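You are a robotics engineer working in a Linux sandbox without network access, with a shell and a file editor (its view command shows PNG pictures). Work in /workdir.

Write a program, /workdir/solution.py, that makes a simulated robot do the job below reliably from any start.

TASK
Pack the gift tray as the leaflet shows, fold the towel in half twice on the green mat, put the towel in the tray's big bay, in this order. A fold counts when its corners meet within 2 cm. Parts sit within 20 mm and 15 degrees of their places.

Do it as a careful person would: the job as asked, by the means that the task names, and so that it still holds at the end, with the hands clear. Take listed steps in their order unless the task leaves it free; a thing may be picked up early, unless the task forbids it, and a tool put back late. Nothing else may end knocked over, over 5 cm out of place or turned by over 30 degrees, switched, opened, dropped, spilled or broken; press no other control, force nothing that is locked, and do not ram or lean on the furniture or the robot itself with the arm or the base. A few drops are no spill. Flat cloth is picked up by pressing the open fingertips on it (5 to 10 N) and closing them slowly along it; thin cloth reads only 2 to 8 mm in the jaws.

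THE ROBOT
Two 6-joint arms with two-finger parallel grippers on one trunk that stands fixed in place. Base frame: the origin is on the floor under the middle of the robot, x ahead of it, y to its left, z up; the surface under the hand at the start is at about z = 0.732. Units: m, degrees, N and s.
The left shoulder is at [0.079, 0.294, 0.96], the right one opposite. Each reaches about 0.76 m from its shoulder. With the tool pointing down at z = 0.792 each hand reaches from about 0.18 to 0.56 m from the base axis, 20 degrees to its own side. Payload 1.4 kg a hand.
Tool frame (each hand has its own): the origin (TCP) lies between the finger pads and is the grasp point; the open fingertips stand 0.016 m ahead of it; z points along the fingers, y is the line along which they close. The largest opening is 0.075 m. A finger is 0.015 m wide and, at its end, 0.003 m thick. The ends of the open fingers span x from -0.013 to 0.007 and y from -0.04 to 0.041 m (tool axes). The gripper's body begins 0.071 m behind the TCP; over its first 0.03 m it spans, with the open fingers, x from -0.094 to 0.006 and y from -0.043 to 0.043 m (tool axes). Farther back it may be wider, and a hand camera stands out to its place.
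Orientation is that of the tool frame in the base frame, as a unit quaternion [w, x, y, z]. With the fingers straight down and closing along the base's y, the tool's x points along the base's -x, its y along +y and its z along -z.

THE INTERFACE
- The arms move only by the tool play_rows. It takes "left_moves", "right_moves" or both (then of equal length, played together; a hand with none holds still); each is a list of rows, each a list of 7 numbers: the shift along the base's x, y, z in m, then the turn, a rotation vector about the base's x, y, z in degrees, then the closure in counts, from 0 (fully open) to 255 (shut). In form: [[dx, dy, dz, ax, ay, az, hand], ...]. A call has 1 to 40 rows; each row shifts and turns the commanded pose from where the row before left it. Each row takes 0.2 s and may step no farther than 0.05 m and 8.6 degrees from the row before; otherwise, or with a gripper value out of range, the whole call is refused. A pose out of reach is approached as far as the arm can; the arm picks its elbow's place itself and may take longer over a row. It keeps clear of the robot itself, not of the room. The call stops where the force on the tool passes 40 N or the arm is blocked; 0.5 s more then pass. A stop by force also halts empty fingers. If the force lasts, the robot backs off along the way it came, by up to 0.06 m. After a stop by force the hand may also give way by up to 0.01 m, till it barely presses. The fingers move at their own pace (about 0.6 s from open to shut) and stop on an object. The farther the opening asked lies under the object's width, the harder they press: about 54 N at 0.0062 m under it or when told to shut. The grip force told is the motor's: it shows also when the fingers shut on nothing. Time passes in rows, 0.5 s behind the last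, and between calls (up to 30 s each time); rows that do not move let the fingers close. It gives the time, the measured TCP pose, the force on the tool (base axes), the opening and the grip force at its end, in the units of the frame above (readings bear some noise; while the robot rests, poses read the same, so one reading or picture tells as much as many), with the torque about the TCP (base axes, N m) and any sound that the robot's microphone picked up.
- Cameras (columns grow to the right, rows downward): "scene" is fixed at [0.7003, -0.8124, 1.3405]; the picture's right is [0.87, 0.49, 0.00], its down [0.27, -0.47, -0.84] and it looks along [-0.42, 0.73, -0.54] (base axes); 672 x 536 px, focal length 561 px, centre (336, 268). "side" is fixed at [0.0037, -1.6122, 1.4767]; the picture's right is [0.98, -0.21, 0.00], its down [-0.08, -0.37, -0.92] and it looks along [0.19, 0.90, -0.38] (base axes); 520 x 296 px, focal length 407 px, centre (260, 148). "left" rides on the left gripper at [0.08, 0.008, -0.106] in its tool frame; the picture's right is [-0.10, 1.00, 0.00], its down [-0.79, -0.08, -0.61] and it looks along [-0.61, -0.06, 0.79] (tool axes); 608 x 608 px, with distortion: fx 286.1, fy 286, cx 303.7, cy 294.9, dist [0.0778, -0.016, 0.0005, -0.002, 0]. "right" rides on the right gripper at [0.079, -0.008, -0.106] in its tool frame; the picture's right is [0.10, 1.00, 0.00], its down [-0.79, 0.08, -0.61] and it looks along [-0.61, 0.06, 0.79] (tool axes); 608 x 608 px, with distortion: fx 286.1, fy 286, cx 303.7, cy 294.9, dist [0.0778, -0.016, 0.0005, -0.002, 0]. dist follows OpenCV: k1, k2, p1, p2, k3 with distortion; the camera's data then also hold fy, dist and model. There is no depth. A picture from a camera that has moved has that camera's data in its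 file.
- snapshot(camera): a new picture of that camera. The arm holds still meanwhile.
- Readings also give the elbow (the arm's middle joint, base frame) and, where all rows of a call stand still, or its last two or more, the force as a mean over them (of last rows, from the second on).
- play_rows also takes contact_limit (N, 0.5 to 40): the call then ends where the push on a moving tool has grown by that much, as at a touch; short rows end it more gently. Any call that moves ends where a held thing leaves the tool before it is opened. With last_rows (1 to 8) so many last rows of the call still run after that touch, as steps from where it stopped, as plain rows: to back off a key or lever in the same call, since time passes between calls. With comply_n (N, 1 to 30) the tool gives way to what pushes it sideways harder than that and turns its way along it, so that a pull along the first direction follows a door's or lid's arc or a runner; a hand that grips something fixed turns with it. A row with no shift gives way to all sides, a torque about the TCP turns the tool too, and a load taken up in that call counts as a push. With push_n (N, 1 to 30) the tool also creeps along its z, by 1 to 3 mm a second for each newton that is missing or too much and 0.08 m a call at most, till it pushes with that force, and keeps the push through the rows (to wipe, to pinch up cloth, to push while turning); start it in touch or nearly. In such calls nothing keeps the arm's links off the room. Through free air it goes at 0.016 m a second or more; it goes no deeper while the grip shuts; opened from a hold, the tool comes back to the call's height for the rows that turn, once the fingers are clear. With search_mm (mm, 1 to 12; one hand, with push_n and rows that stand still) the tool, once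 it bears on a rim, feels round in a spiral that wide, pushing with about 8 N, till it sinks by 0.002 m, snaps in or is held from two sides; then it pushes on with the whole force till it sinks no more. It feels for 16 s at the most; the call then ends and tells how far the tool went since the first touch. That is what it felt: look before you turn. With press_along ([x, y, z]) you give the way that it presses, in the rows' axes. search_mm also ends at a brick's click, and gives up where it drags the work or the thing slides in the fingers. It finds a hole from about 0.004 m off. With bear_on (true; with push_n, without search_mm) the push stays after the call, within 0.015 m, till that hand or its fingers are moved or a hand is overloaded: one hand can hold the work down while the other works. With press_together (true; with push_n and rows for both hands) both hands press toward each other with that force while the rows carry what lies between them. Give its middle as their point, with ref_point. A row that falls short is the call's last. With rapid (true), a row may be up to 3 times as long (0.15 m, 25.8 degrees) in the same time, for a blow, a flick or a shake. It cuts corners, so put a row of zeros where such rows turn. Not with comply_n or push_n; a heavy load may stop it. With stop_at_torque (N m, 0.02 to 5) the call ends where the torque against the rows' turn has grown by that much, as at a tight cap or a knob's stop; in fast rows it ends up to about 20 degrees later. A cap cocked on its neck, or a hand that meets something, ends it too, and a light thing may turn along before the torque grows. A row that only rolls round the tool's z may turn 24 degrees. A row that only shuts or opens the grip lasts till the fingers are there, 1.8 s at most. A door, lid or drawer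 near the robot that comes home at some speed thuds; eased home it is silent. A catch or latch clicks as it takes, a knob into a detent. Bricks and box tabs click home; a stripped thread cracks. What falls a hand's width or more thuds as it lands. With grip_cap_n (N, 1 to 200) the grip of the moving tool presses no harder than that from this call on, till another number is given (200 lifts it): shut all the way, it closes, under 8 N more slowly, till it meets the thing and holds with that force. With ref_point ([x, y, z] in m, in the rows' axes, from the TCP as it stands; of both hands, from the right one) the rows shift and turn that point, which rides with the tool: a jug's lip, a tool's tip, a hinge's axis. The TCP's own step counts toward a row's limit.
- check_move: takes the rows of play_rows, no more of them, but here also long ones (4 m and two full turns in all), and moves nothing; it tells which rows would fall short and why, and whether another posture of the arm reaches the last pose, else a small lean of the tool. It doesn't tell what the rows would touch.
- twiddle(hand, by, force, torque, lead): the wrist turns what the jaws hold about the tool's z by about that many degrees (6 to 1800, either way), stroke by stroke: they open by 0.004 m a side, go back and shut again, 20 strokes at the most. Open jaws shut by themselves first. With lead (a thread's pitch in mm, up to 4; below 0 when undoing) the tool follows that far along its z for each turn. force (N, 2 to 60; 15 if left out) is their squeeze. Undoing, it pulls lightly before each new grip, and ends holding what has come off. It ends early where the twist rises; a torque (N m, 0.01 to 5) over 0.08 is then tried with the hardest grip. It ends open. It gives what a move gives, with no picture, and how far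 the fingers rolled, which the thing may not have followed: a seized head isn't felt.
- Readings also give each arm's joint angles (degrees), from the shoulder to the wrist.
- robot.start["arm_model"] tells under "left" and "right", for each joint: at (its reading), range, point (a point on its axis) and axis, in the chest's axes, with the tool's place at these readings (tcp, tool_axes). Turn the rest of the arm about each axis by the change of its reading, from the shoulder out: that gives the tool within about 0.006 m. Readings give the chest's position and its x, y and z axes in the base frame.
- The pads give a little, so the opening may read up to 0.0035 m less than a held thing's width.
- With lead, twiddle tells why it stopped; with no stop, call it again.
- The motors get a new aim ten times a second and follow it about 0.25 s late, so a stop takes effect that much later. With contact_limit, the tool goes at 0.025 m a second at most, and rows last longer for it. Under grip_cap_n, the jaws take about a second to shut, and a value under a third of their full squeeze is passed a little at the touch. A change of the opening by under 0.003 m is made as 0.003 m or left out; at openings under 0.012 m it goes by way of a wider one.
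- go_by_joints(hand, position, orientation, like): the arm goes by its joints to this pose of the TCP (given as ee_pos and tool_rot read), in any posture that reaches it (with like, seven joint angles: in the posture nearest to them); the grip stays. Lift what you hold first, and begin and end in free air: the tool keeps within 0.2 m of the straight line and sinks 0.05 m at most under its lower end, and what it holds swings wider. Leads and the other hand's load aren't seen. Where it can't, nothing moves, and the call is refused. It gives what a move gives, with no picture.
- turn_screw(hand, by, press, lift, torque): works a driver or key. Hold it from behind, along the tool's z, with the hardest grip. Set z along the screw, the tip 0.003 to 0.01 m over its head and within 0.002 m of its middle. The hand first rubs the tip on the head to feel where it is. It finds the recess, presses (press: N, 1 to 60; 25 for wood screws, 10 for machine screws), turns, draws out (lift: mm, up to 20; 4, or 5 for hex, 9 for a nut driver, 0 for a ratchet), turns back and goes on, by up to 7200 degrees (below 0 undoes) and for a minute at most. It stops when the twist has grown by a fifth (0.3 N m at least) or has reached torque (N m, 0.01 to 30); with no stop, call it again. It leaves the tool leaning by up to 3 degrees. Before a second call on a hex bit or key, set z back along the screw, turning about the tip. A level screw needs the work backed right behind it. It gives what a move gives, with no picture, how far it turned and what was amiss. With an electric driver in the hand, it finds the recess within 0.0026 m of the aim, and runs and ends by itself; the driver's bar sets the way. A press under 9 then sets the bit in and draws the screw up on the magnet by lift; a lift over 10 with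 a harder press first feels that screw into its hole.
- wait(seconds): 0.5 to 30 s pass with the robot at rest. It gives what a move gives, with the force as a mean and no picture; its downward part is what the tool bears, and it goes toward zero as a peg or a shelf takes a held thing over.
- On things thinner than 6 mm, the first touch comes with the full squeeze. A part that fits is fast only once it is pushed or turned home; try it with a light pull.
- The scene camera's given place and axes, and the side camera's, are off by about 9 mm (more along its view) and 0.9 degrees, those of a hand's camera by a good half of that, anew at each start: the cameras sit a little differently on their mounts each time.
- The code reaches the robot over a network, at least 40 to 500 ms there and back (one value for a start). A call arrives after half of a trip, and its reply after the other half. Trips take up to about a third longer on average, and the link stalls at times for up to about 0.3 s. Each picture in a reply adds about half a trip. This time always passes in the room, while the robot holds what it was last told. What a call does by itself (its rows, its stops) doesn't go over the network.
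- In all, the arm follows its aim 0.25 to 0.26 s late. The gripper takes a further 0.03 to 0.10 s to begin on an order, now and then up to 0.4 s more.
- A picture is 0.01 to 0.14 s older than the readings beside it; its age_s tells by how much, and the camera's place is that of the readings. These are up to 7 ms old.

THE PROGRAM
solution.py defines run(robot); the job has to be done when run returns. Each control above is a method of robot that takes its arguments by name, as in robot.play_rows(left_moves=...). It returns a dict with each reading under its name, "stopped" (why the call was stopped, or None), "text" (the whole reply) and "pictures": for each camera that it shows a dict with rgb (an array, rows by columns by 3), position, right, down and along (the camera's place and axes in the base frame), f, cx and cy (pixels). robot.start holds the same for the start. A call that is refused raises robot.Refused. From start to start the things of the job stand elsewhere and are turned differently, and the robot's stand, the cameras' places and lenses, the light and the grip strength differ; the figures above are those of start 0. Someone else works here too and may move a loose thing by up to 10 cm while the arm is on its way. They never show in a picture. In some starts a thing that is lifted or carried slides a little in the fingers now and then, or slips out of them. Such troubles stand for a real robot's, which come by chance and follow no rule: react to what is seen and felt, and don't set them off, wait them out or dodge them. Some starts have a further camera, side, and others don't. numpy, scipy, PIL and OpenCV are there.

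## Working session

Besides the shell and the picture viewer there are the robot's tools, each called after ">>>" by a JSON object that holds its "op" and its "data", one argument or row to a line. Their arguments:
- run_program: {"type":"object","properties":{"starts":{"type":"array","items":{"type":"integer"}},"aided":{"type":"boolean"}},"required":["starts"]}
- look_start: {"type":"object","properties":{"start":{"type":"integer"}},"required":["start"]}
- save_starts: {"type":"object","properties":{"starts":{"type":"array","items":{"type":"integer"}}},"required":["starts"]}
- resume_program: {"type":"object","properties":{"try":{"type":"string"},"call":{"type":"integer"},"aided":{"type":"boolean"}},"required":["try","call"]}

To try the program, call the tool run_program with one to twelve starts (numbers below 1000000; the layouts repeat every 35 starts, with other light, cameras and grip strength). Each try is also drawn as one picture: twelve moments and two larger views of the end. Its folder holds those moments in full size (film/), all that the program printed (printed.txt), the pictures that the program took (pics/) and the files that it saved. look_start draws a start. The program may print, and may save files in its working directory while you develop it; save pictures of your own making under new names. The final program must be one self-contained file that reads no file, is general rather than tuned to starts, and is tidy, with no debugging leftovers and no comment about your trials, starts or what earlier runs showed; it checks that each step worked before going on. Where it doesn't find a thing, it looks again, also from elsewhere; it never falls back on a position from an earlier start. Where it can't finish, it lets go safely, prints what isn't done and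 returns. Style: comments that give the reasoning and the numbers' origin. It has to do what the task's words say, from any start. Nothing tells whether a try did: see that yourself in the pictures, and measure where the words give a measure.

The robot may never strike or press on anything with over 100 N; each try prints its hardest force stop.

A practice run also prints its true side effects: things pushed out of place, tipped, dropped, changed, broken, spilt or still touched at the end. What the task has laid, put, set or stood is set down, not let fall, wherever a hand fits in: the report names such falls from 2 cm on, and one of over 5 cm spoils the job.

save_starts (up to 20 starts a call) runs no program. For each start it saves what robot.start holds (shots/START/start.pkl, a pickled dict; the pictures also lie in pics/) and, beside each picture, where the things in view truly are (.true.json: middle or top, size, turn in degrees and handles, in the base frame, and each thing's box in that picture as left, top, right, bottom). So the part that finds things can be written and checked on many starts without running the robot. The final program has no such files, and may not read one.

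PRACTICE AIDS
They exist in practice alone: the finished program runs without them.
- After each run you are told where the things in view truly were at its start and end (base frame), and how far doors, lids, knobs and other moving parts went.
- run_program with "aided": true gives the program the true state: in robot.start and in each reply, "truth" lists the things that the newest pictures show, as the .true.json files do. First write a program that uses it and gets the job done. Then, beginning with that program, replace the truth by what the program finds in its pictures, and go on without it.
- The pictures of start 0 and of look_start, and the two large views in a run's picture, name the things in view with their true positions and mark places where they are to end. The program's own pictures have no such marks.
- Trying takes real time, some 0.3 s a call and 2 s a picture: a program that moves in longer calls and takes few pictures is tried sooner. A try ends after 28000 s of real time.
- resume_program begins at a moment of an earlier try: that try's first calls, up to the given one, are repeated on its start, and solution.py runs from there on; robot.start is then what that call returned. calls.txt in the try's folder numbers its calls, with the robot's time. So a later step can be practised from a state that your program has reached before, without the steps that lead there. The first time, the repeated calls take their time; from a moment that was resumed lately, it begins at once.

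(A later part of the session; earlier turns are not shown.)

```bash
cd /workdir; cat src/e_arms.py; cat dev/rc.py; cat dev/t_k4.py
```

```text
# ---------------------------------------------------------------------------------------------
# Moving the arms
# ---------------------------------------------------------------------------------------------

ROW_SHIFT, ROW_TURN = 0.040, 7.0     # per row at full pace, safely under 0.05 m and 8.6 degrees
STRETCHED_ELBOW = 50.0
TRAVEL_MARGIN = 0.010                # the hand trails its path by about this much at full pace


def joint_line(*corners):
    """Joint angles along straight lines between the corners, at most 2 degrees apart."""
    return np.vstack([np.linspace(a, b, 2 + int(np.abs(b - a).max() / 2))
                      for a, b in zip(corners, corners[1:])])


def pose_line(*corners):
    """Poses along straight lines between the corners, at most 8 mm and 3 degrees apart."""
    poses = [corners[0]]
    for a, b in zip(corners, corners[1:]):
        distance, angle = gap(a, b)
        count = 1 + int(max(distance / 0.008, angle / 3))
        poses += [blend(a, b, k / count) for k in range(1, count + 1)]
    return poses


class Arms:
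    """Both arms, commanded in true coordinates.

    Every move is reckoned from where the readings put the arm, so errors of tracking never add up.
    """

    def __init__(self, robot):
        self.robot = robot
        self.calibration = Calibration()
        self.joints, self.opening, self.squeeze, self.force = {}, {}, {}, {}
        self.slack = {hand: np.zeros(6) for hand in HANDS}
        self.asked_opening = {hand: OPEN for hand in HANDS}
        self.gains = {hand: np.ones(3) for hand in HANDS}      # each camera's white balance
        self.read(robot.start)

    def read(self, reply):
        for hand in HANDS:
            joints = np.delete(reply[hand + "_joint angles"], 2)
            moved = joints - self.joints.get(hand, joints)
            self.slack[hand] = np.where(abs(moved) > 0.25, -BACKLASH * np.sign(moved), self.slack[hand])
            self.joints[hand] = joints
            self.opening[hand] = reply[hand + "_gripper_width"]
            self.squeeze[hand] = reply[hand + "_grasp_force"]
            self.force[hand] = np.array(reply[hand + "_contact_force"])

    def tool(self, hand):
        return self.calibration.true_tool(hand, self.joints[hand], self.slack[hand])

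    def reach(self, hand, tools, room=1.0):
        """The joint angles along a run of tool poses; None if the arm cannot follow it."""
        path = []
        for tool in tools:
            joints = self.calibration.joints_for(hand, tool)
            if joint_room(joints) < room or (path and np.abs(joints - path[-1]).max() > 60):
                return None
            path.append(joints)

    def above(self, hand, tool, height):
        """The pose that much higher, drawn in a little if the arm is at full stretch; else None."""
        inward = unit((ARM_BASE[hand] - tool[:3, 3]) * (1, 1, 0))
        poses = (shifted(tool, height * UP + pull * inward) for pull in np.arange(0, 0.005 + abs(height) / 3, 0.003))
        return next((lifted for lifted in poses if self.reach(hand, [lifted]) is not None), None)

    def headroom(self, hand, joints, space, margin, opening, load=()):
        """How far the arm, and a load given in tool axes, stay above things within the margin."""
        tool = self.calibration.true_tool(hand, joints)
        links = carry(tool @ inverse(arm_chain(hand, joints)[0]), link_points(hand, joints))
        own = np.vstack([hand_points(round(opening, 3)), np.reshape(load, (-1, 3))])
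        points = np.vstack([carry(tool, own), links])
        low, high = OTHER_ARM[hand]
        return -1.0 if ((points > low) & (points < high)).all(1).any() else space.headroom(points, margin)

    def is_free(self, hand, path, space, opening, load=()):
        """Whether a path keeps its distance, which may shrink within 6 degrees of its ends."""
        from_ends = np.minimum(np.abs(path - path[0]).max(1), np.abs(path - path[-1]).max(1))
        for k in np.argsort(np.arange(len(path)) % 5, kind="stable"):     # coarse first
            margin = TRAVEL_MARGIN if from_ends[k] > 6 else 0.0
            if from_ends[k] > 1 and self.headroom(hand, path[k], space, margin, opening, load) < margin:
                return False
        return True

    def send(self, poses, openings, **options):
        """Play rows through the given poses (as the robot reads them); tells why it stopped."""
        rows = {}
        for hand, run in poses.items():
            closures = np.interp(openings[hand], (0, OPEN), (255, 0))
            rows[hand] = [[*map(float, b[:3, 3] - a[:3, 3]),
                           *map(float, rotation_vector(b[:3, :3] @ a[:3, :3].T)), round(closure)]
                          for a, b, closure in zip(run, run[1:], map(float, closures))]
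            self.asked_opening[hand] = openings[hand][-1]
        for first in range(0, max(map(len, rows.values())), 40):
            reply = self.robot.play_rows(
                **{hand + "_moves": rows[hand][first:first + 40] for hand in rows}, **options)
            self.read(reply)
            if reply["stopped"]:
                return reply["stopped"]
        return None

    def follow(self, paths, pace=1.0, opening=None, **options):
        """Follow joint paths of equal length, starting and ending gently."""
        paths = {hand: np.vstack([self.joints[hand], path]) for hand, path in paths.items()}
        steps = []
        for hand, path in paths.items():
            poses = [arm_chain(hand, joints)[0] for joints in path]
            gaps = np.array([gap(a, b) for a, b in zip(poses, poses[1:])])
            steps.append((gaps / (ROW_SHIFT, ROW_TURN)).max(1) / pace + 1e-9)
        progress = np.r_[0, np.max(steps, axis=0).cumsum()]
        # A row at the end lets the arm come to rest; stretched out, it swings for a second more.
        stretched = min(path[-1, 2] for path in paths.values()) < STRETCHED_ELBOW
        rows = np.r_[0, 0.5, np.ones(int(progress[-1])), 0.5, np.zeros(6 if stretched else 1)].cumsum()
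        rows *= progress[-1] / rows[-1]
        poses, openings = {}, {}
        for hand, path in paths.items():
            joints = np.array([np.interp(rows, progress, column) for column in path.T]).T
            poses[hand] = [arm_chain(hand, row)[0] for row in joints]
            openings[hand] = [self.asked_opening[hand] if opening is None else opening] * (len(rows) - 1)
        return self.send(poses, openings, **options)

    def move(self, runs, pace=0.5, **options):
        """Take each tool in a straight line through its poses; tells why it stopped."""
        count = max(len(pose_line(self.tool(hand), run[0])) for hand, run in runs.items())
        paths = {}
        for hand, run in runs.items():
            lead_in = [blend(self.tool(hand), run[0], k / count) for k in range(1, count)]
            paths[hand] = self.reach(hand, lead_in + list(run), room=-3.0)
            if paths[hand] is None:
                raise Trouble(f"the {hand} arm cannot reach where it should go")
        return self.follow(paths, pace, **options)

    def arrive(self, hand, goal, strokes=3):
        """Go slowly to a pose near things; tells whether nothing kept the tool from getting there.

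        Friction leaves a stroke up to 5 mm off, with the arm stretched up to 15 mm, so more strokes
        follow. A stroke that ends much farther off has met something.
        """
        stretched = int(self.joints[hand][2] < STRETCHED_ELBOW)
        limit = 0.020 if stretched else 0.012
        for _ in range(strokes + stretched):
            distance, angle = gap(self.tool(hand), goal)
            if distance < 0.15 * limit and angle < 1.5:
                break
            if self.move({hand: [goal]}, pace=0.2) or gap(self.tool(hand), goal)[0] > limit:
                return False
        return self.tool(hand)[2, 3] - goal[2, 3] < limit / 2

    def rise(self, hand, height, pace=0.3):
        """Lift or lower the hand, as far as it can be; tells why it stopped."""
        tools = [self.above(hand, self.tool(hand), step) for step in np.linspace(0, height, 7)[1:]]
        tools = [tool for tool in tools if tool is not None]
        return self.move({hand: tools}, pace) if tools else None

    def grip(self, hands, opening, rows=1, **options):
        """Change the opening over a number of rows while the hands stand still."""
        return self.send({hand: [np.eye(4)] * (rows + 1) for hand in hands},
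                         {hand: np.linspace(self.asked_opening[hand], opening, rows + 1)[1:]
                          for hand in hands}, **options)

    def route(self, hand, goal, space, opening):
        """A free joint path to the goal: straight if possible, else with the arm drawn up and aside."""
        start = self.joints[hand]

        def aside(joints, up, out=0, swing=0):
            joints = joints + up * np.array([0, -1, 0.3, 0.4, 0, 0]) + (swing, out, -out, 0, 0, 0)
            return np.clip(joints, JOINT_RANGE[:, 0] + 2, JOINT_RANGE[:, 1] - 2)

        steps = sorted(itertools.product((8, 16, 0, 28), (0, 12, 24, -12), (0, 8, 20, -10)), key=np.linalg.norm)
        detours = [[aside((start + goal) / 2, up)] for up in (0, 8, 16)]
        detours += [[aside(start, *step), aside(goal, *step)] for step in steps]
        detours += [[aside(start, *step), PARKED[hand], aside(goal, *step)] for step in steps]
        paths = (joint_line(start, *detour, goal) for detour in detours)
        return next((path for path in paths if self.is_free(hand, path, space, opening)), None)

    def travel(self, hand, goal, space, opening=OPEN):
        """Take the empty hand through free air to these joint angles."""
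        if np.abs(goal - self.joints[hand]).max() < 1 and abs(opening - self.opening[hand]) < 0.004:
            return
        for _ in range(2):
            path = self.route(hand, goal, space, max(opening, self.opening[hand]))
            if path is None:
                raise Trouble(f"the {hand} arm finds no free way")
            stopped = self.follow({hand: path}, opening=opening)
            if not stopped and gap(self.tool(hand), self.calibration.true_tool(hand, goal))[0] < 0.02:
                return
        raise Trouble(f"the {hand} arm was stopped on its way")

    def picture(self, hand):
        view = View(self.robot.snapshot(camera=hand)["pictures"][hand], hand, self.joints[hand],
                    self.slack[hand], self.opening[hand])
        return self.prepare(view)

    def prepare(self, view):
        view.classify(self.gains[view.hand])
        view.mask_hand(self.calibration.mount(view.hand))
        self.calibration.locate(view)
        return view


def posture(hand, x, y, z, heading, tilt, bank):
    return solve_arm(hand, pose((x, y, z), tool_axes(heading, tilt, bank)))


# Out of the other arm's way and high above everything, in front of the own shoulder.
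PARKED = {"left": posture("left", 0.29, 0.31, 0.97, 0, 5, 0),
          "right": posture("right", 0.28, -0.42, 0.97, -25, 5, 0)}


def parking_box(hand):
    """The corners of a box around the parked hand and its wrist, with 2 cm to spare."""
    points = np.vstack([carry(arm_chain(hand, PARKED[hand])[0], hand_points(OPEN)), link_points(hand, PARKED[hand])])
    return points.min(0) - 0.02, points.max(0) + 0.02


OTHER_ARM = {"left": parking_box("right"), "right": parking_box("left")}

# Where the arms look from before anything is known (x, y, z, heading, tilt, bank): high and near
# the robot. Together these views cover the table and turn every joint both ways.
SURVEY = {"left": [(0.42, 0.30, 1.02, 25, 25, 0), (0.44, 0.20, 1.00, -10, 25, 0),
                   (0.48, 0.29, 0.93, -35, 15, -10), (0.45, 0.06, 0.86, -65, 25, -20),
                   (0.23, 0.03, 0.87, -10, 15, -10), (0.34, 0.20, 1.00, -45, 40, 5),
                   (0.23, 0.23, 0.87, 5, -25, -20), (0.30, 0.26, 0.97, 30, 0, 0)],
          "right": [(0.42, -0.15, 1.00, 10, 25, 0), (0.46, 0.00, 0.98, 95, 35, 0),
                    (0.32, -0.21, 0.92, 95, 10, -30), (0.34, -0.33, 0.87, 70, 30, 15),
                    (0.42, -0.54, 0.90, 35, 15, 0), (0.40, -0.42, 1.00, -15, 20, 0),
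                    (0.30, -0.24, 0.88, -65, -5, 30)]}
from ld import *
import glob,sys
def recs(runs):
    for f in sorted(sum((glob.glob(f'/workdir/runs/{r}*/rec.pkl') for r in runs),[])):
        d=pickle.load(open(f,'rb')); yield f.split('/')[-2].replace('start',''),d['V'],d['rec']
def tilt(t): return np.degrees(np.arcsin(-t[2,0]))
def cycle(R,L):
    """the records of the last pinch with L layers"""
    ks=[k for k,r in enumerate(R) if r['layers']==L and r['kind']=='pinched' and r['ok']]
    if not ks: return None
    k=ks[-1]; o={'pinched':R[k],'tries':sum(r['layers']==L and r['kind']=='pinched' for r in R)}
    for r in R[:k]:
        if r['kind'] in('measured','pressed','shut') and r['layers']==L: o[r['kind']]=r
    for r in R[k+1:]:
        if r['kind'] in('landed','opened','left') and r['layers']==L: o.setdefault(r['kind'],r)
        if r['kind'] in('measured','stowed'): o['after']=r; break
    return o if 'after' in o else None
def fmt(r): return ' '.join(v if isinstance(v,str) else '%s %.1f'%(k,v) if k=='w' else '%s %.0f'%(k,v) for k,v in r.items())
def stats(rows,key):
    K=[k for k,v in rows[0].items() if not isinstance(v,str)]; A=np.array([[r[k] for k in K] for r in rows],float)
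    with np.errstate(all='ignore'): print('  N',len(A),*['%s %.1f±%.1f(%.1f)'%(k,A[:,i].mean(),A[:,i].std(),np.corrcoef(A[:,i],A[:,K.index(key)])[0,1]) for i,k in enumerate(K) if A[:,i].std()>0])
def tip(r,h): return fingertips(r['tool'][h])*1e3
def f1(runs):
    rows=[]
    for n,V,R in recs(runs):
        c=cycle(R,1)
        if not c: continue
        ini,pin,lan,fin=(c[k]['truth']*1e3 for k in('measured','pinched','landed','after'))
        for b,t,h in zip((0,3),(1,2),('right','left')):
            P,S,A,B=(tip(c[k],h) for k in('pressed','shut','landed','left')); e=np.interp(P[1],ini[[1,2],1],ini[[1,2],0]); o=c['pressed']['w'][h]*1e3
            rows.append(dict(run=n,h=h[0],o=o,tries=c['tries'],stop=bool(c['shut']['stopped']),tilt=tilt(c['pressed']['tool'][h]),bite=e-P[0]+o/2,pz=P[2],Fz=c['pressed']['F'][h][2],cx=S[0]-P[0],w=c['landed']['w'][h]*1e3,G=c['landed']['G'][h],
               slide=pin[b,0]-ini[b,0],slide2=lan[b,0]-pin[b,0],slide3=fin[b,0]-lan[b,0],land=A[0]-lan[b,0],z=A[2],flap=A[0]-fin[t,0],res=fin[t,0]-fin[b,0],resy=fin[t,1]-fin[b,1],cz=fin[t,2]))
    return rows
def f2(runs):
    rows=[]; h='left'
    for n,V,R in recs(runs):
        c=cycle(R,2)
        if not c: continue
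        ini,pin,lan,fin=(c[k]['truth']*1e3 for k in('measured','pinched','landed','after')); P,S,A=(tip(c[k],h) for k in('pressed','shut','landed')); o=c['pressed']['w'][h]*1e3; tl=c['landed']['tool'][h]
        rows.append(dict(run=n,o=o,tries=c['tries'],stop=bool(c['shut']['stopped']),tilt=tilt(c['pressed']['tool'][h]),ltilt=tilt(tl),lbank=np.degrees(np.arcsin(tl[2,1]*np.sign(tl[1,1]))),bite=ini[3,1]-P[1]+o/2,cy=S[1]-P[1],w=c['landed']['w'][h]*1e3,
           slide=pin[0,1]-ini[0,1],slide3=fin[0,1]-lan[0,1],land=A[1]-lan[0,1],z=A[2],flap3=A[1]-fin[3,1],flap2=A[1]-fin[2,1],f1y=ini[2,1]-ini[3,1],y1=fin[1,1]-fin[0,1],y2=fin[2,1]-fin[0,1],y3=fin[3,1]-fin[0,1],
           dx2=(fin[2,0]-A[0])-(ini[2,0]-P[0]),dx3=(fin[3,0]-A[0])-(ini[3,0]-P[0]),x1=fin[1,0]-fin[0,0],x2=fin[2,0]-fin[0,0],x3=fin[3,0]-fin[0,0],z3=fin[3,2],S=spread(fin)))
    return rows
def spread(L): return max(np.linalg.norm((a-b)[:2]) for a in L for b in L)
def f3(runs):
    rows=[]; h='right'
    for n,V,R in recs(runs):
        c=cycle(R,4)
        if not c: continue
        ini,fin=(c[k]['truth']*1e3 for k in('measured','after')); P,S,A=(tip(c[k],h) for k in('pressed','shut','landed')); o=c['pressed']['w'][h]*1e3
        a=(ini-ini[0])[:,:2]@[[0,1],[-1,0]]; d=(fin-fin[0])[:,:2]; e=d-a
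        rows.append(dict(run=n,o=o,tries=c['tries'],stop=bool(c['shut']['stopped']),bite=P[1]-ini[0,1]+o/2,cy=S[1]-P[1],w=c['landed']['w'][h]*1e3,flap=fin[0,0]-A[0],du1=e[1,0],du2=e[2,0],du3=e[3,0],dv1=e[1,1],dv2=e[2,1],dv3=e[3,1],u1=d[1,0],u2=d[2,0],u3=d[3,0],v1=d[1,1],v2=d[2,1],v3=d[3,1],z3=fin[3,2],S0=spread(ini),S=spread(fin)))
    return rows
if __name__=='__main__':
    runs=sys.argv[2:]
    if '1' in sys.argv[1]:
        rows=f1(runs)
        for h in 'rl':
            for r in sorted((r for r in rows if r['h']==h),key=lambda r:(round(r['o']/2),r['flap'])): print(fmt(r))
            stats([r for r in rows if r['h']==h],'flap')
    for k,f,key in(('2',f2,'flap3'),('3',f3,'du1')):
        if k in sys.argv[1]:
            rows=f(runs); [print(fmt(r)) for r in rows]; stats(rows,key)
from ld import *
import re,glob,sys
def tips(c,line):
    o={}
    for m in re.finditer(r' ([lr]) \[(\S+), (\S+), (\S+)\] \[(.*?)\] F (\[.*?\]) w (\S+) (\S+)',line):
        h={'l':'left','r':'right'}[m[1]]; j=np.array(m[5].split(),float)
        o[h]=np.r_[carry(inverse(c.mat),np.array([m[2],m[3],m[4]],float)+fingertips(c.true_tool(h,j))-arm_chain(h,j)[0][:3,3])*1e3,float(m[7])*1e3,float(m[8]),eval(m[6])]
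    return o
rows=[]
for f in sorted(sum((glob.glob(f'/workdir/runs/{r}_*/log.pkl') for r in sys.argv[1:]),[])):
    try: txt=open(f.replace('log.pkl','out.txt')).read(); i=txt.rindex('\nPINCH 1'); seg=txt[i:]; fin=np.array(eval(re.search(r'TOWEL m2 (\[\[.*?\]\])',seg)[1]))
    except Exception: continue
    d=pickle.load(open(f,'rb')); c=Calibration(); c.state=d['state']; m=d['T']['green mat']; Gi=inverse(flat_pose(*m['top'][:2],MAT_Z,wrap(m['yaw']+90,180)))
    ini=np.array(eval(re.findall(r'TOWEL m1 (\[\[.*?\]\])',txt[:i])[-1]))
    before=[l for l in txt[:i].split('\n') if l[:1]=='#']; k=max(k for k,l in enumerate(before) if ") 5 {'push_n" in l and ('w 0.032' in l or 'w 0.031' in l))
    after=[l for l in seg.split('\n') if l[:1]=='#' and 'snap' not in l]; r=next(k for k,l in enumerate(after) if re.search(r'w 0.04',l))
    e=d['log'][int(re.search(r'snap \w+ idx (\d+)',seg)[1])]; t=next(t for t in e['truth'] if t['name']=='towel'); held=carry(Gi,t.get('own_corners') or t['corners'])*1e3
    for b,t,h in zip((0,3),(1,2),('right','left')):
        P=tips(c,before[k])[h]; C=tips(c,before[-3])[h]; U1=tips(c,before[-2])[h]; U=tips(c,before[-1])[h]; H=tips(c,after[0])[h]; A=tips(c,after[r-1])[h]; B=tips(c,after[r])[h]
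        rows.append(dict(run=f[14:25],left=h=='left',retry='FAILED 1' in txt,bite=np.interp(P[1],ini[[1,2],1],ini[[1,2],0])-P[0]+16,cx=C[0]-P[0],ux=U[0]-P[0],uz=U[2],w=A[3],G=A[4],slide=held[b,0]-ini[b,0],inj=262-(max(C[0],U1[0],U[0])-held[b,0]),hx=held[t,0]-H[0],hz=held[t,2]-H[2],slide3=fin[b,0]-held[b,0],flap=A[0]-fin[t][0]+fin[b,0]-held[b,0],res=fin[t][0]-fin[b][0],cz=fin[t,2]))
    del d
pickle.dump(rows,open('/workdir/data/f1b.pkl','wb'))
from rc import fmt,stats
for l in (0,1):
    for r in sorted((r for r in rows if r['left']==l),key=lambda r:r['flap']): print(fmt(r))
    stats([r for r in rows if r['left']==l],'flap')
```

```bash
cd /workdir/dev; python3 rc.py 123 035 | cut -c1-220; cat t_dry2.py; cat e12.py; cat e15.py
```

```text
035_45 r o 28 tries 1 stop 1 tilt 8 bite 16 pz 0 Fz 4 cx -0 w 2.2 G 54 slide 10 slide2 -2 slide3 3 land 13 z 11 flap 2 res 8 resy -7 cz 9
035_64 r o 28 tries 1 stop 0 tilt 32 bite 16 pz 1 Fz 5 cx -4 w 2.2 G 53 slide 8 slide2 -4 slide3 -1 land 14 z 10 flap 4 res 11 resy -8 cz 12
035_38 r o 28 tries 1 stop 0 tilt 12 bite 19 pz 1 Fz 6 cx -2 w 2.5 G 51 slide 7 slide2 0 slide3 -1 land 8 z 12 flap 4 res 5 resy -6 cz 14
035_60 r o 28 tries 1 stop 1 tilt 36 bite 18 pz 3 Fz 5 cx -1 w 2.5 G 57 slide 9 slide2 -2 slide3 -3 land 12 z 12 flap 12 res 3 resy 0 cz 14
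035_35 r o 28 tries 1 stop 1 tilt 8 bite 18 pz 1 Fz 6 cx 2 w 2.4 G 53 slide 10 slide2 -3 slide3 -4 land 12 z 11 flap 12 res 4 resy -7 cz 12
035_58 r o 32 tries 1 stop 0 tilt 46 bite 16 pz 5 Fz 6 cx -5 w 2.4 G 54 slide 10 slide2 -1 slide3 1 land 16 z 12 flap -1 res 16 resy -14 cz 8
035_50 r o 32 tries 1 stop 0 tilt 32 bite 19 pz 3 Fz 4 cx -9 w 2.2 G 59 slide 5 slide2 -2 slide3 -1 land 18 z 12 flap 13 res 6 resy 1 cz 11
035_51 r o 38 tries 1 stop 0 tilt 8 bite 27 pz 1 Fz 4 cx -8 w 6.0 G 10 slide 9 slide2 -2 slide3 0 land 21 z 10 flap 25 res -4 resy -5 cz 13
035_67 r o 38 tries 1 stop 0 tilt 24 bite 24 pz 2 Fz 5 cx -7 w 3.5 G 56 slide 15 slide2 -1 slide3 -3 land 20 z 11 flap 26 res -3 resy 1 cz 14
035_56 r o 38 tries 1 stop 0 tilt 45 bite 22 pz 4 Fz 5 cx -5 w 4.1 G 33 slide 15 slide2 -2 slide3 -0 land 25 z 13 flap 30 res -5 resy -12 cz 3
  N 10 o 31.8±4.3(0.8) stop 0.3±0.5(-0.3) tilt 25.1±14.4(0.1) bite 19.5±3.7(0.9) pz 2.2±1.4(0.2) Fz 5.0±0.8(-0.3) cx -3.9±3.5(-0.5) w 3.0±1.2(0.8) G 48.0±14.5(-0.6) slide 9.8±3.0(0.6) slide2 -1.9±1.0(0.0) slide3 -0.9±2.0
035_60 l o 28 tries 1 stop 1 tilt 36 bite 14 pz 4 Fz 4 cx -3 w 2.2 G 57 slide 10 slide2 0 slide3 0 land 17 z 13 flap 12 res 5 resy -3 cz 9
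035_45 l o 28 tries 1 stop 1 tilt 8 bite 17 pz 0 Fz 4 cx -1 w 2.2 G 54 slide 8 slide2 0 slide3 0 land 17 z 11 flap 14 res 3 resy -11 cz 11
035_35 l o 28 tries 1 stop 1 tilt 8 bite 16 pz -1 Fz 6 cx -2 w 2.4 G 54 slide 7 slide2 -1 slide3 0 land 16 z 11 flap 15 res 1 resy -13 cz 17
035_38 l o 28 tries 1 stop 0 tilt 8 bite 17 pz 1 Fz 4 cx -2 w 2.5 G 45 slide 9 slide2 0 slide3 -1 land 16 z 10 flap 15 res 2 resy -14 cz 9
035_64 l o 28 tries 1 stop 0 tilt 20 bite 16 pz 0 Fz 3 cx -6 w 2.2 G 52 slide 4 slide2 1 slide3 -0 land 18 z 12 flap 20 res -2 resy -12 cz 12
035_58 l o 32 tries 1 stop 0 tilt 32 bite 22 pz 1 Fz 4 cx -2 w 2.4 G 57 slide 12 slide2 1 slide3 1 land 21 z 12 flap 19 res 1 resy -18 cz 14
035_50 l o 32 tries 1 stop 0 tilt 20 bite 22 pz 1 Fz 4 cx -8 w 3.4 G 59 slide 10 slide2 1 slide3 0 land 20 z 12 flap 25 res -5 resy -4 cz 14
035_67 l o 38 tries 1 stop 0 tilt 8 bite 25 pz 1 Fz 4 cx -9 w 3.4 G 56 slide 11 slide2 0 slide3 1 land 27 z 11 flap 29 res -3 resy -6 cz 11
035_51 l o 38 tries 1 stop 0 tilt 8 bite 26 pz -0 Fz 6 cx -8 w 6.2 G 14 slide 11 slide2 -0 slide3 0 land 25 z 11 flap 34 res -9 resy -11 cz 13
035_56 l o 38 tries 1 stop 0 tilt 40 bite 25 pz 3 Fz 5 cx -6 w 3.2 G 50 slide 16 slide2 -1 slide3 -0 land 32 z 13 flap 54 res -22 resy -24 cz 11
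  N 10 o 31.8±4.3(0.8) stop 0.3±0.5(-0.5) tilt 18.9±12.3(0.3) bite 19.9±4.2(0.8) pz 0.9±1.3(0.2) Fz 4.5±1.0(0.2) cx -4.7±2.9(-0.6) w 3.0±1.2(0.5) G 49.7±12.5(-0.3) slide 9.8±3.0(0.7) slide2 0.1±0.7(-0.3) slide3 0.1±0.5(0
035_35 o 46 tries 1 stop 0 tilt -4 ltilt -16 lbank -34 bite 35 cy -14 w 6.1 slide 4 slide3 5 land 31 z 21 flap3 24 flap2 31 f1y -13 y1 -6 y2 -5 y3 2 dx2 -0 dx3 -1 x1 4 x2 2 x3 0 z3 25 S 9
035_38 o 46 tries 1 stop 0 tilt -4 ltilt -0 lbank 15 bite 36 cy -14 w 6.5 slide 6 slide3 0 land 24 z 14 flap3 25 flap2 21 f1y -14 y1 -6 y2 3 y3 -1 dx2 2 dx3 1 x1 5 x2 5 x3 2 z3 24 S 9
035_45 o 46 tries 1 stop 0 tilt 8 ltilt 8 lbank -36 bite 34 cy -19 w 6.6 slide 3 slide3 4 land 30 z 18 flap3 22 flap2 30 f1y -11 y1 -6 y2 -4 y3 4 dx2 6 dx3 5 x1 10 x2 13 x3 9 z3 20 S 14
035_50 o 46 tries 1 stop 0 tilt 8 ltilt 8 lbank -15 bite 37 cy -16 w 6.6 slide -0 slide3 0 land 38 z 16 flap3 27 flap2 39 f1y -4 y1 1 y2 -1 y3 11 dx2 2 dx3 3 x1 5 x2 1 x3 7 z3 22 S 13
035_51 o 46 tries 1 stop 0 tilt 8 ltilt 8 lbank -20 bite 36 cy -15 w 6.7 slide 4 slide3 0 land 25 z 16 flap3 26 flap2 36 f1y -11 y1 -6 y2 -11 y3 -1 dx2 7 dx3 4 x1 -5 x2 3 x3 9 z3 22 S 15
035_56 o 46 tries 1 stop 0 tilt 8 ltilt 12 lbank -25 bite 38 cy -17 w 7.0 slide 0 slide3 7 land 29 z 18 flap3 17 flap2 21 f1y -24 y1 -13 y2 1 y3 5 dx2 4 dx3 3 x1 -5 x2 -10 x3 11 z3 27 S 24
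035_58 o 46 tries 1 stop 0 tilt 8 ltilt 8 lbank -5 bite 38 cy -15 w 6.9 slide 4 slide3 0 land 36 z 14 flap3 26 flap2 22 f1y -18 y1 -12 y2 14 y3 10 dx2 3 dx3 2 x1 17 x2 2 x3 0 z3 21 S 30
035_60 o 46 tries 1 stop 0 tilt 8 ltilt 8 lbank -30 bite 37 cy -17 w 7.5 slide 2 slide3 9 land 33 z 17 flap3 19 flap2 33 f1y -3 y1 0 y2 -9 y3 5 dx2 -0 dx3 -0 x1 2 x2 9 x3 4 z3 24 S 15
035_64 o 46 tries 1 stop 0 tilt 8 ltilt 12 lbank -4 bite 35 cy -16 w 6.1 slide 2 slide3 -1 land 36 z 15 flap3 27 flap2 28 f1y -12 y1 -5 y2 9 y3 10 dx2 3 dx3 2 x1 10 x2 -2 x3 -1 z3 22 S 19
035_67 o 46 tries 1 stop 0 tilt 8 ltilt 8 lbank -15 bite 36 cy -16 w 6.9 slide 2 slide3 -1 land 29 z 16 flap3 24 flap2 35 f1y -6 y1 1 y2 -5 y3 6 dx2 3 dx3 5 x1 -3 x2 3 x3 8 z3 23 S 12
  N 10 o 45.8±0.2(0.1) tilt 5.6±4.8(-0.1) ltilt 5.8±8.0(-0.1) lbank -16.9±15.0(0.6) bite 36.2±1.2(-0.3) cy -15.8±1.4(0.6) w 6.7±0.4(-0.6) slide 2.7±1.8(0.4) slide3 2.3±3.5(-0.9) land 31.0±4.5(0.2) z 16.4±2.0(-0.5) flap3 
035_35 o 55 tries 1 stop 1 bite 56 cy 20 w 10.2 flap 50 du1 4 du2 1 du3 -5 dv1 0 dv2 -5 dv3 -12 u1 10 u2 6 u3 -7 v1 4 v2 -3 v3 -12 z3 27 S0 9 S 23
035_38 o 75 tries 1 stop 1 bite 65 cy 29 w 10.8 flap 46 du1 2 du2 -71 du3 -102 dv1 1 dv2 13 dv3 13 u1 8 u2 -74 u3 -101 v1 6 v2 18 v3 15 z3 45 S0 9 S 109
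035_45 o 61 tries 1 stop 1 bite 62 cy 17 w 11.2 flap 47 du1 3 du2 3 du3 -4 dv1 1 dv2 -2 dv3 -12 u1 9 u2 7 u3 -8 v1 11 v2 11 v3 -3 z3 21 S0 14 S 22
035_50 o 56 tries 1 stop 0 bite 57 cy 20 w 11.2 flap 56 du1 8 du2 6 du3 0 dv1 7 dv2 7 dv3 -2 u1 7 u2 7 u3 -11 v1 12 v2 8 v3 5 z3 25 S0 13 S 19
035_51 o 59 tries 1 stop 1 bite 53 cy 16 w 10.1 flap 56 du1 -3 du2 -1 du3 -112 dv1 0 dv2 3 dv3 23 u1 3 u2 10 u3 -111 v1 -5 v2 6 v3 32 z3 28 S0 15 S 124
035_58 o 75 tries 1 stop 1 bite 71 cy 28 w 11.4 flap 60 du1 2 du2 3 du3 -6 dv1 4 dv2 4 dv3 -3 u1 14 u2 -11 u3 -16 v1 21 v2 6 v3 -3 z3 22 S0 30 S 38
035_60 o 60 tries 1 stop 0 bite 50 cy 22 w 10.5 flap 39 du1 6 du2 11 du3 2 dv1 3 dv2 6 dv3 -3 u1 6 u2 20 u3 -3 v1 5 v2 15 v3 1 z3 22 S0 15 S 27
035_64 o 75 tries 1 stop 1 bite 69 cy 27 w 10.1 flap 52 du1 8 du2 9 du3 4 dv1 8 dv2 10 dv3 5 u1 13 u2 0 u3 -6 v1 18 v2 8 v3 4 z3 23 S0 19 S 24
035_67 o 57 tries 1 stop 0 bite 56 cy 23 w 9.2 flap 47 du1 13 du2 11 du3 9 dv1 5 dv2 3 dv3 -4 u1 12 u2 16 u3 3 v1 2 v2 6 v3 4 z3 28 S0 12 S 17
  N 9 o 63.6±8.2(-0.2) stop 0.7±0.5(-0.7) bite 59.7±6.9(-0.1) cy 22.5±4.3(0.2) w 10.5±0.7(-0.4) flap 50.3±6.0(-0.3) du1 4.8±4.3(1.0) du2 -3.1±24.3(0.4) du3 -23.8±44.8(0.7) dv1 3.2±2.8(0.7) dv2 4.3±5.2(0.1) dv3 0.6±10.8(-
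from t_dry import *
Scene.look=lambda s,h:None; Towel.find_edge=lambda *a:None; Towel.update_corner=lambda *a:None; Towel.left_behind=lambda *a:False; Towel.check_stowed=lambda s:None
def measure(T):
    T.space=T.scene.space()
    if T.layers==1: T.frame=T.arms.calibration.mat@flat_pose(-.003,-.003,0,3.5)
    T.corners={w:carry(T.frame,np.r_[w*T.half,0]) for w in CORNERS}
Towel.measure=measure
for s in map(int,sys.argv[1:]):
    sc,_=dry(s,[]); T=Towel(sc); t=time.time()
    try: T.fold_first(); T.fold_second(); T.stow(); withdraw(sc); print(s,'ok',sc.arms.robot.calls,'%.0fs'%(time.time()-t))
    except Trouble as e: print(s,e)
def mm(arms,p): return (carry(inverse(arms.calibration.mat),p)*1e3).round(1).tolist()
def tcorners(tap,arms,label='',snap=False):
    if snap and 'towel' in tap.T: tap.snapshot('scene')
    if 'towel' not in tap.T: return np.zeros((4,3))
    t=tap.T['towel']; G=gauge(arms,tap.T); c=carry(G,np.array(t.get('own_corners') or t['corners']))
    L=carry(inverse(arms.calibration.mat),c)*1e3; d=lambda i,j:(L[i]-L[j])[:2].round().astype(int).tolist()
    out('TOWEL',label,L.round().astype(int).tolist(),'c1-c0',d(1,0),'c2-c3',d(2,3),'c2-c0',d(2,0),'c3-c0',d(3,0))
    return L
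def flat_spread(L): return round(max(np.linalg.norm((a-b)[:2]) for a in L for b in L))
def _meas(T,a,r,t):
    f=inverse(T.arms.calibration.mat)@T.frame; out('MEASURED',T.layers,(f[:2,3]*1e3).round(),round(yaw_of(f),1),[mm(T.arms,c)[:2] for c in T.corners.values()]); tcorners(T.arms.robot,T.arms,'m%d'%T.layers)
    T.arms.robot.log[-1].update(towel=(T.layers,T.frame,T.half))
spy(Towel,'measure',_meas)
def _pinch(T,a,r,t):
    out('PINCH' if r else '!PINCH FAILED',T.layers,[T.arms.opening[h] for h in a[2]],r and {h:round(p*1e3,1) for h,p in r.items()},'corners',[mm(T.arms,T.corner(a[0],al))[:2] for al in a[1].values()])
spy(Towel,'pinch',_pinch)
spy(Towel,'left_behind',lambda T,a,r,t:r and out('!LEFT BEHIND'))
def _pose(T,a,r,t,n):
    R=(r[0] if isinstance(r,tuple) else r); out(n,a[0] if isinstance(a[0],str) else '',mm(T.arms,carry(R,(0,0,.016))),'z',R[:3,2].round(2),'y',R[:3,1].round(2),r[1] if isinstance(r,tuple) else '')
for _n in ('pinch_pose','landing_pose','hanging_pose'): spy(Towel,_n,lambda T,a,r,t,_n=_n:_pose(T,a,r,t,_n))
_look=Scene.look
def _tl(s,h):
    v=_look(s,h)
    if getattr(s,'tw',0) and s.arms.opening[h]<.015: tcorners(s.arms.robot,s.arms,'held'); out('  tip',mm(s.arms,carry(v.tool,(0,0,.016))))
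    return v
Scene.look=_tl
_grip=Arms.grip
def _tg(s,hands,opening,rows=1,**o):
    rel=rows==4 and opening>.04 and 'towel' in s.robot.T and getattr(s,'tw',0)
    if rel:
        for h in hands: s.picture(h)
        tcorners(s.robot,s,'landed'); out('  LANDED',{h:mm(s,carry(s.tool(h),(0,0,.016))) for h in hands})
    return _grip(s,hands,opening,rows,**o)
Arms.grip=_tg
def variant(options):
    import os,random; v=random.Random(os.urandom(8)).choice(options); out('VARIANT',v); print('V',v,end=' '); return v
def towel_part(tap,sc):
    arms=sc.arms; sc.tw=arms.tw=1; T=Towel(sc); T.measure(); checkpoint(tap,T)
    T.fold(FAR,{'right':RIGHT,'left':LEFT},range(0,50,5),.055,{'right':.012*RIGHT,'left':.003*RIGHT}); checkpoint(tap,T); L=tcorners(tap,arms); print('F1',(L[1]-L[0])[:2].round(),(L[2]-L[3])[:2].round(),end=' ')
    T.fold(LEFT,{'left':NEAR},[0],.08,{'left':.001*RIGHT}); checkpoint(tap,T); L=tcorners(tap,arms); print('F2',(L[1:]-L[0])[:,:2].round().astype(int).tolist(),flat_spread(L),end=' ')
    globals()['PEEL']=variant((0.,.05,.09)); T.stow(); sc.look_at(carry(arms.calibration.tray,(0,.09,0)),.28,steep=True); L=tcorners(tap,arms,'stowed'); print('S',(L[1:]-L[0])[:,:2].round().astype(int).tolist(),flat_spread(L))
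    for h in HANDS: sc.go(h,PARKED[h])
def experiment(tap,arms):
    sc=Scene(arms); sc.explore(); towel_part(tap,sc)
# the whole job, with logs
import resource
SC=[]
spy(Scene,'__init__',lambda s,a,r,t:SC.append(s))
def rss(): return resource.getrusage(resource.RUSAGE_SELF).ru_maxrss//1024
spy(Scene,'explore',lambda s,a,r,t:(checkpoint(s.arms.robot,s),out('RSS',rss())))
_pack=pack
def pack(sc,p): _pack(sc,p); checkpoint(sc.arms.robot,sc)
def _f1(T,a,r,t): L=tcorners(T.arms.robot,T.arms); out('F1',(L[1]-L[0])[:2].round(),(L[2]-L[3])[:2].round()); checkpoint(T.arms.robot,T)
def _f2(T,a,r,t): L=tcorners(T.arms.robot,T.arms); out('F2',(L[1:]-L[0])[:,:2].round().astype(int).tolist(),flat_spread(L)); checkpoint(T.arms.robot,T)
def _st(T,a,r,t): L=tcorners(T.arms.robot,T.arms); out('FS',(L[1:]-L[0])[:,:2].round().astype(int).tolist(),flat_spread(L))
spy(Towel,'fold_first',_f1); spy(Towel,'fold_second',_f2); spy(Towel,'stow',_st)
def experiment(tap,arms):
    try: real_run(tap)
    except Exception: out(traceback.format_exc()); print(traceback.format_exc()[-300:])
    out('RSS',rss()); tap.snapshot('scene'); sc=SC[0]; txt=[]
    for p in sc.parts:
        F,t=part_truth(tap,sc.arms,p)
        if F is not None: F=inverse(sc.arms.calibration.tray)@F; txt+=[p.name,((F[:2,3]-p.place)*1e3).round(),round(yaw_of(F))]
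    out('PARTS',*txt); return sc.arms
```

```bash
cd /workdir; tail -30 runs/035_start56/out.txt | cut -c1-250; cat dev/t_dry.py; cat dev/ld.py
```

```text
MEASURED 4 [ -58. -114.] 3.2 [[-117.1, -212.2], [-135.6, -33.6], [11.1, -206.3], [-0.7, -18.2]]
TOWEL m4 [[-112, -203, 3], [-117, -216, 5], [-122, -202, 15], [-101, -198, 27]] c1-c0 [-5, -13] c2-c3 [-21, -4] c2-c0 [-10, 1] c3-c0 [11, 5]
TOWEL  [[-112, -203, 3], [-117, -216, 5], [-122, -202, 15], [-101, -198, 27]] c1-c0 [-5, -13] c2-c3 [-21, -4] c2-c0 [-10, 1] c3-c0 [11, 5]
F2 [[-5, -13], [-10, 1], [11, 5]] 24
Traceback (most recent call last):
  File "solution.py", line 2549, in run
    try: arms=experiment(tap,arms) or arms
              ~~~~~~~~~~^^^^^^^^^^
  File "solution.py", line 2695, in experiment
    T.fold_first(); T.fold_second(); T.stow(); withdraw(sc)
                                     ~~~~~~^^
  File "solution.py", line 2582, in g
    t=time.process_time(); r=f(self,*a,**k); after(self,a,r,time.process_time()-t); return r
                             ~^^^^^^^^^^^^^
  File "solution.py", line 2582, in g
    t=time.process_time(); r=f(self,*a,**k); after(self,a,r,time.process_time()-t); return r
                             ~^^^^^^^^^^^^^
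  File "solution.py", line 2447, in stow
    over, touching, laid = (self.hanging_pose(carry(tray, point), yaw_of(tray) + 90, lean) for *point, lean in way)
    ^^^^^^^^^^^^^^^^^^^^
  File "solution.py", line 2447, in <genexpr>
    over, touching, laid = (self.hanging_pose(carry(tray, point), yaw_of(tray) + 90, lean) for *point, lean in way)
                            ~~~~~~~~~~~~~~~~~^^^^^^^^^^^^^^^^^^^^^^^^^^^^^^^^^^^^^^^^^^^^^
  File "solution.py", line 2582, in g
    t=time.process_time(); r=f(self,*a,**k); after(self,a,r,time.process_time()-t); return r
                             ~^^^^^^^^^^^^^
  File "solution.py", line 2425, in hanging_pose
    raise Trouble("the right hand cannot carry the towel to the tray")
<run_path>.Trouble: the right hand cannot carry the towel to the tray

# kinematic dry run of an experiment file: no physics, no pictures
from t_plan import *
import sol
class Kin:
    Refused=KeyError
    def __init__(s,arms): s.arms=arms; s.j=dict(arms.joints); s.w={h:.075 for h in HANDS}; s.T={}; s.log=[{}]; s.rows=0; s.calls=0
    def play_rows(s,**k):
        s.calls+=1
        for h in HANDS:
            for r in k.get(h+'_moves',[]):
                assert np.linalg.norm(r[:3])<=.05 and np.linalg.norm(r[3:6])<=8.6,r
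                t=arm_chain(h,s.j[h])[0]; t=pose(t[:3,3]+r[:3],rotation(r[3:6])@t[:3,:3]); s.j[h]=solve_arm(h,t); s.w[h]=max(.075*(1-r[6]/255),.01); s.rows+=1
        r=dict(stopped=None)
        for h in HANDS: r.update({h+'_joint angles':np.insert(s.j[h],2,0),h+'_gripper_width':s.w[h],h+'_grasp_force':50,h+'_contact_force':[0,0,0]})
        return r
def dry(s,files):
    sc=setup(s); arms=sc.arms; c=arms.calibration; arms.robot=Kin(arms)
    for p in sc.parts: p.pose=c.tray@flat_pose(*p.place,0,p.turns[0])
    G=sol.__dict__
    return sc,G
if __name__=='__main__':
    G=sol.__dict__
    for f in ('aid.py','spy.py','e12.py',sys.argv[1]): exec(open(f).read(),G)
    G['out']=lambda *a:print(*a) if not str(a[0]).startswith(('pinch_pose','RESULT')) else 0
    Arms.picture=lambda s,h:None; Scene.look=lambda s,h:None; Towel.measure=lambda s:None; Towel.find_edge=lambda *a:None
    for s in map(int,sys.argv[2:]):
        sc,_=dry(s,[]); c=sc.arms.calibration; T=Towel(sc); T.layers=4; T.half=T.half/2
        for final,lean in ((False,30),(True,15)):
            T.frame=c.mat@flat_pose(-.06,-.10,0,2); T.corners={w:carry(T.frame,np.r_[w*T.half,0]) for w in CORNERS}
            G['cycle'](T,dict(bank=36,inset=.03,opening=.074,follow=.5),final,lean); T.views=[]
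        print()
import os; os.environ['OMP_NUM_THREADS']='1'
import build,pickle,time; build.load('y'); from sol import *
np.set_printoptions(linewidth=220,suppress=True,precision=4)
class FakeRobot:
    def __init__(s,start): s.start=start
def load(run):
    d=pickle.load(open(f'/workdir/runs/{run}/log.pkl','rb')); arms=Arms(FakeRobot(d['log'][0]['read']))
    arms.calibration.state=d['state']; arms.calibration.covariance=d['cov']; arms.gains=d['gains']; V=[]
    for e in d['log']:
        if e['cam'] in HANDS: v=arms.prepare(View(e['pic'],e['cam'],e['joints'],e['slack'],e['opening']))
        else: v=View(e['pic']); v.classify(np.ones(3))
        v.e=e; V.append(v)
    m=d['T'].get('green mat'); G=arms.calibration.mat@inverse(flat_pose(*m['top'][:2],MAT_Z,wrap(m['yaw']+90,180))) if m else None
    return arms,V,d,G
NAMES=['blue left-foot slide','blue right-foot slide','soap bar','nail brush','bubble bath']
def crop(v,c,size,out=300,img=None):
    u=v.project(np.array([c]))[0]; z=((c-v.camera[:3,3])@v.camera[:3,2]); k=out/(size*286/z*(1+.5*np.sum(((u-v.centre)/286)**2)))
    M=np.array([[k,0,out/2-k*u[0]],[0,k,out/2-k*u[1]]]); return cv2.warpAffine(v.rgb if img is None else img,M,(out,out),flags=cv2.INTER_CUBIC),M
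def sheet(ims,cols,name='m'):
    ims=list(ims); ims+=[np.zeros_like(ims[0])]*(-len(ims)%cols)
    cv2.imwrite(f'/workdir/pics/{name}.png',np.vstack([np.hstack(ims[i:i+cols]) for i in range(0,len(ims),cols)])[:,:,::-1])
```

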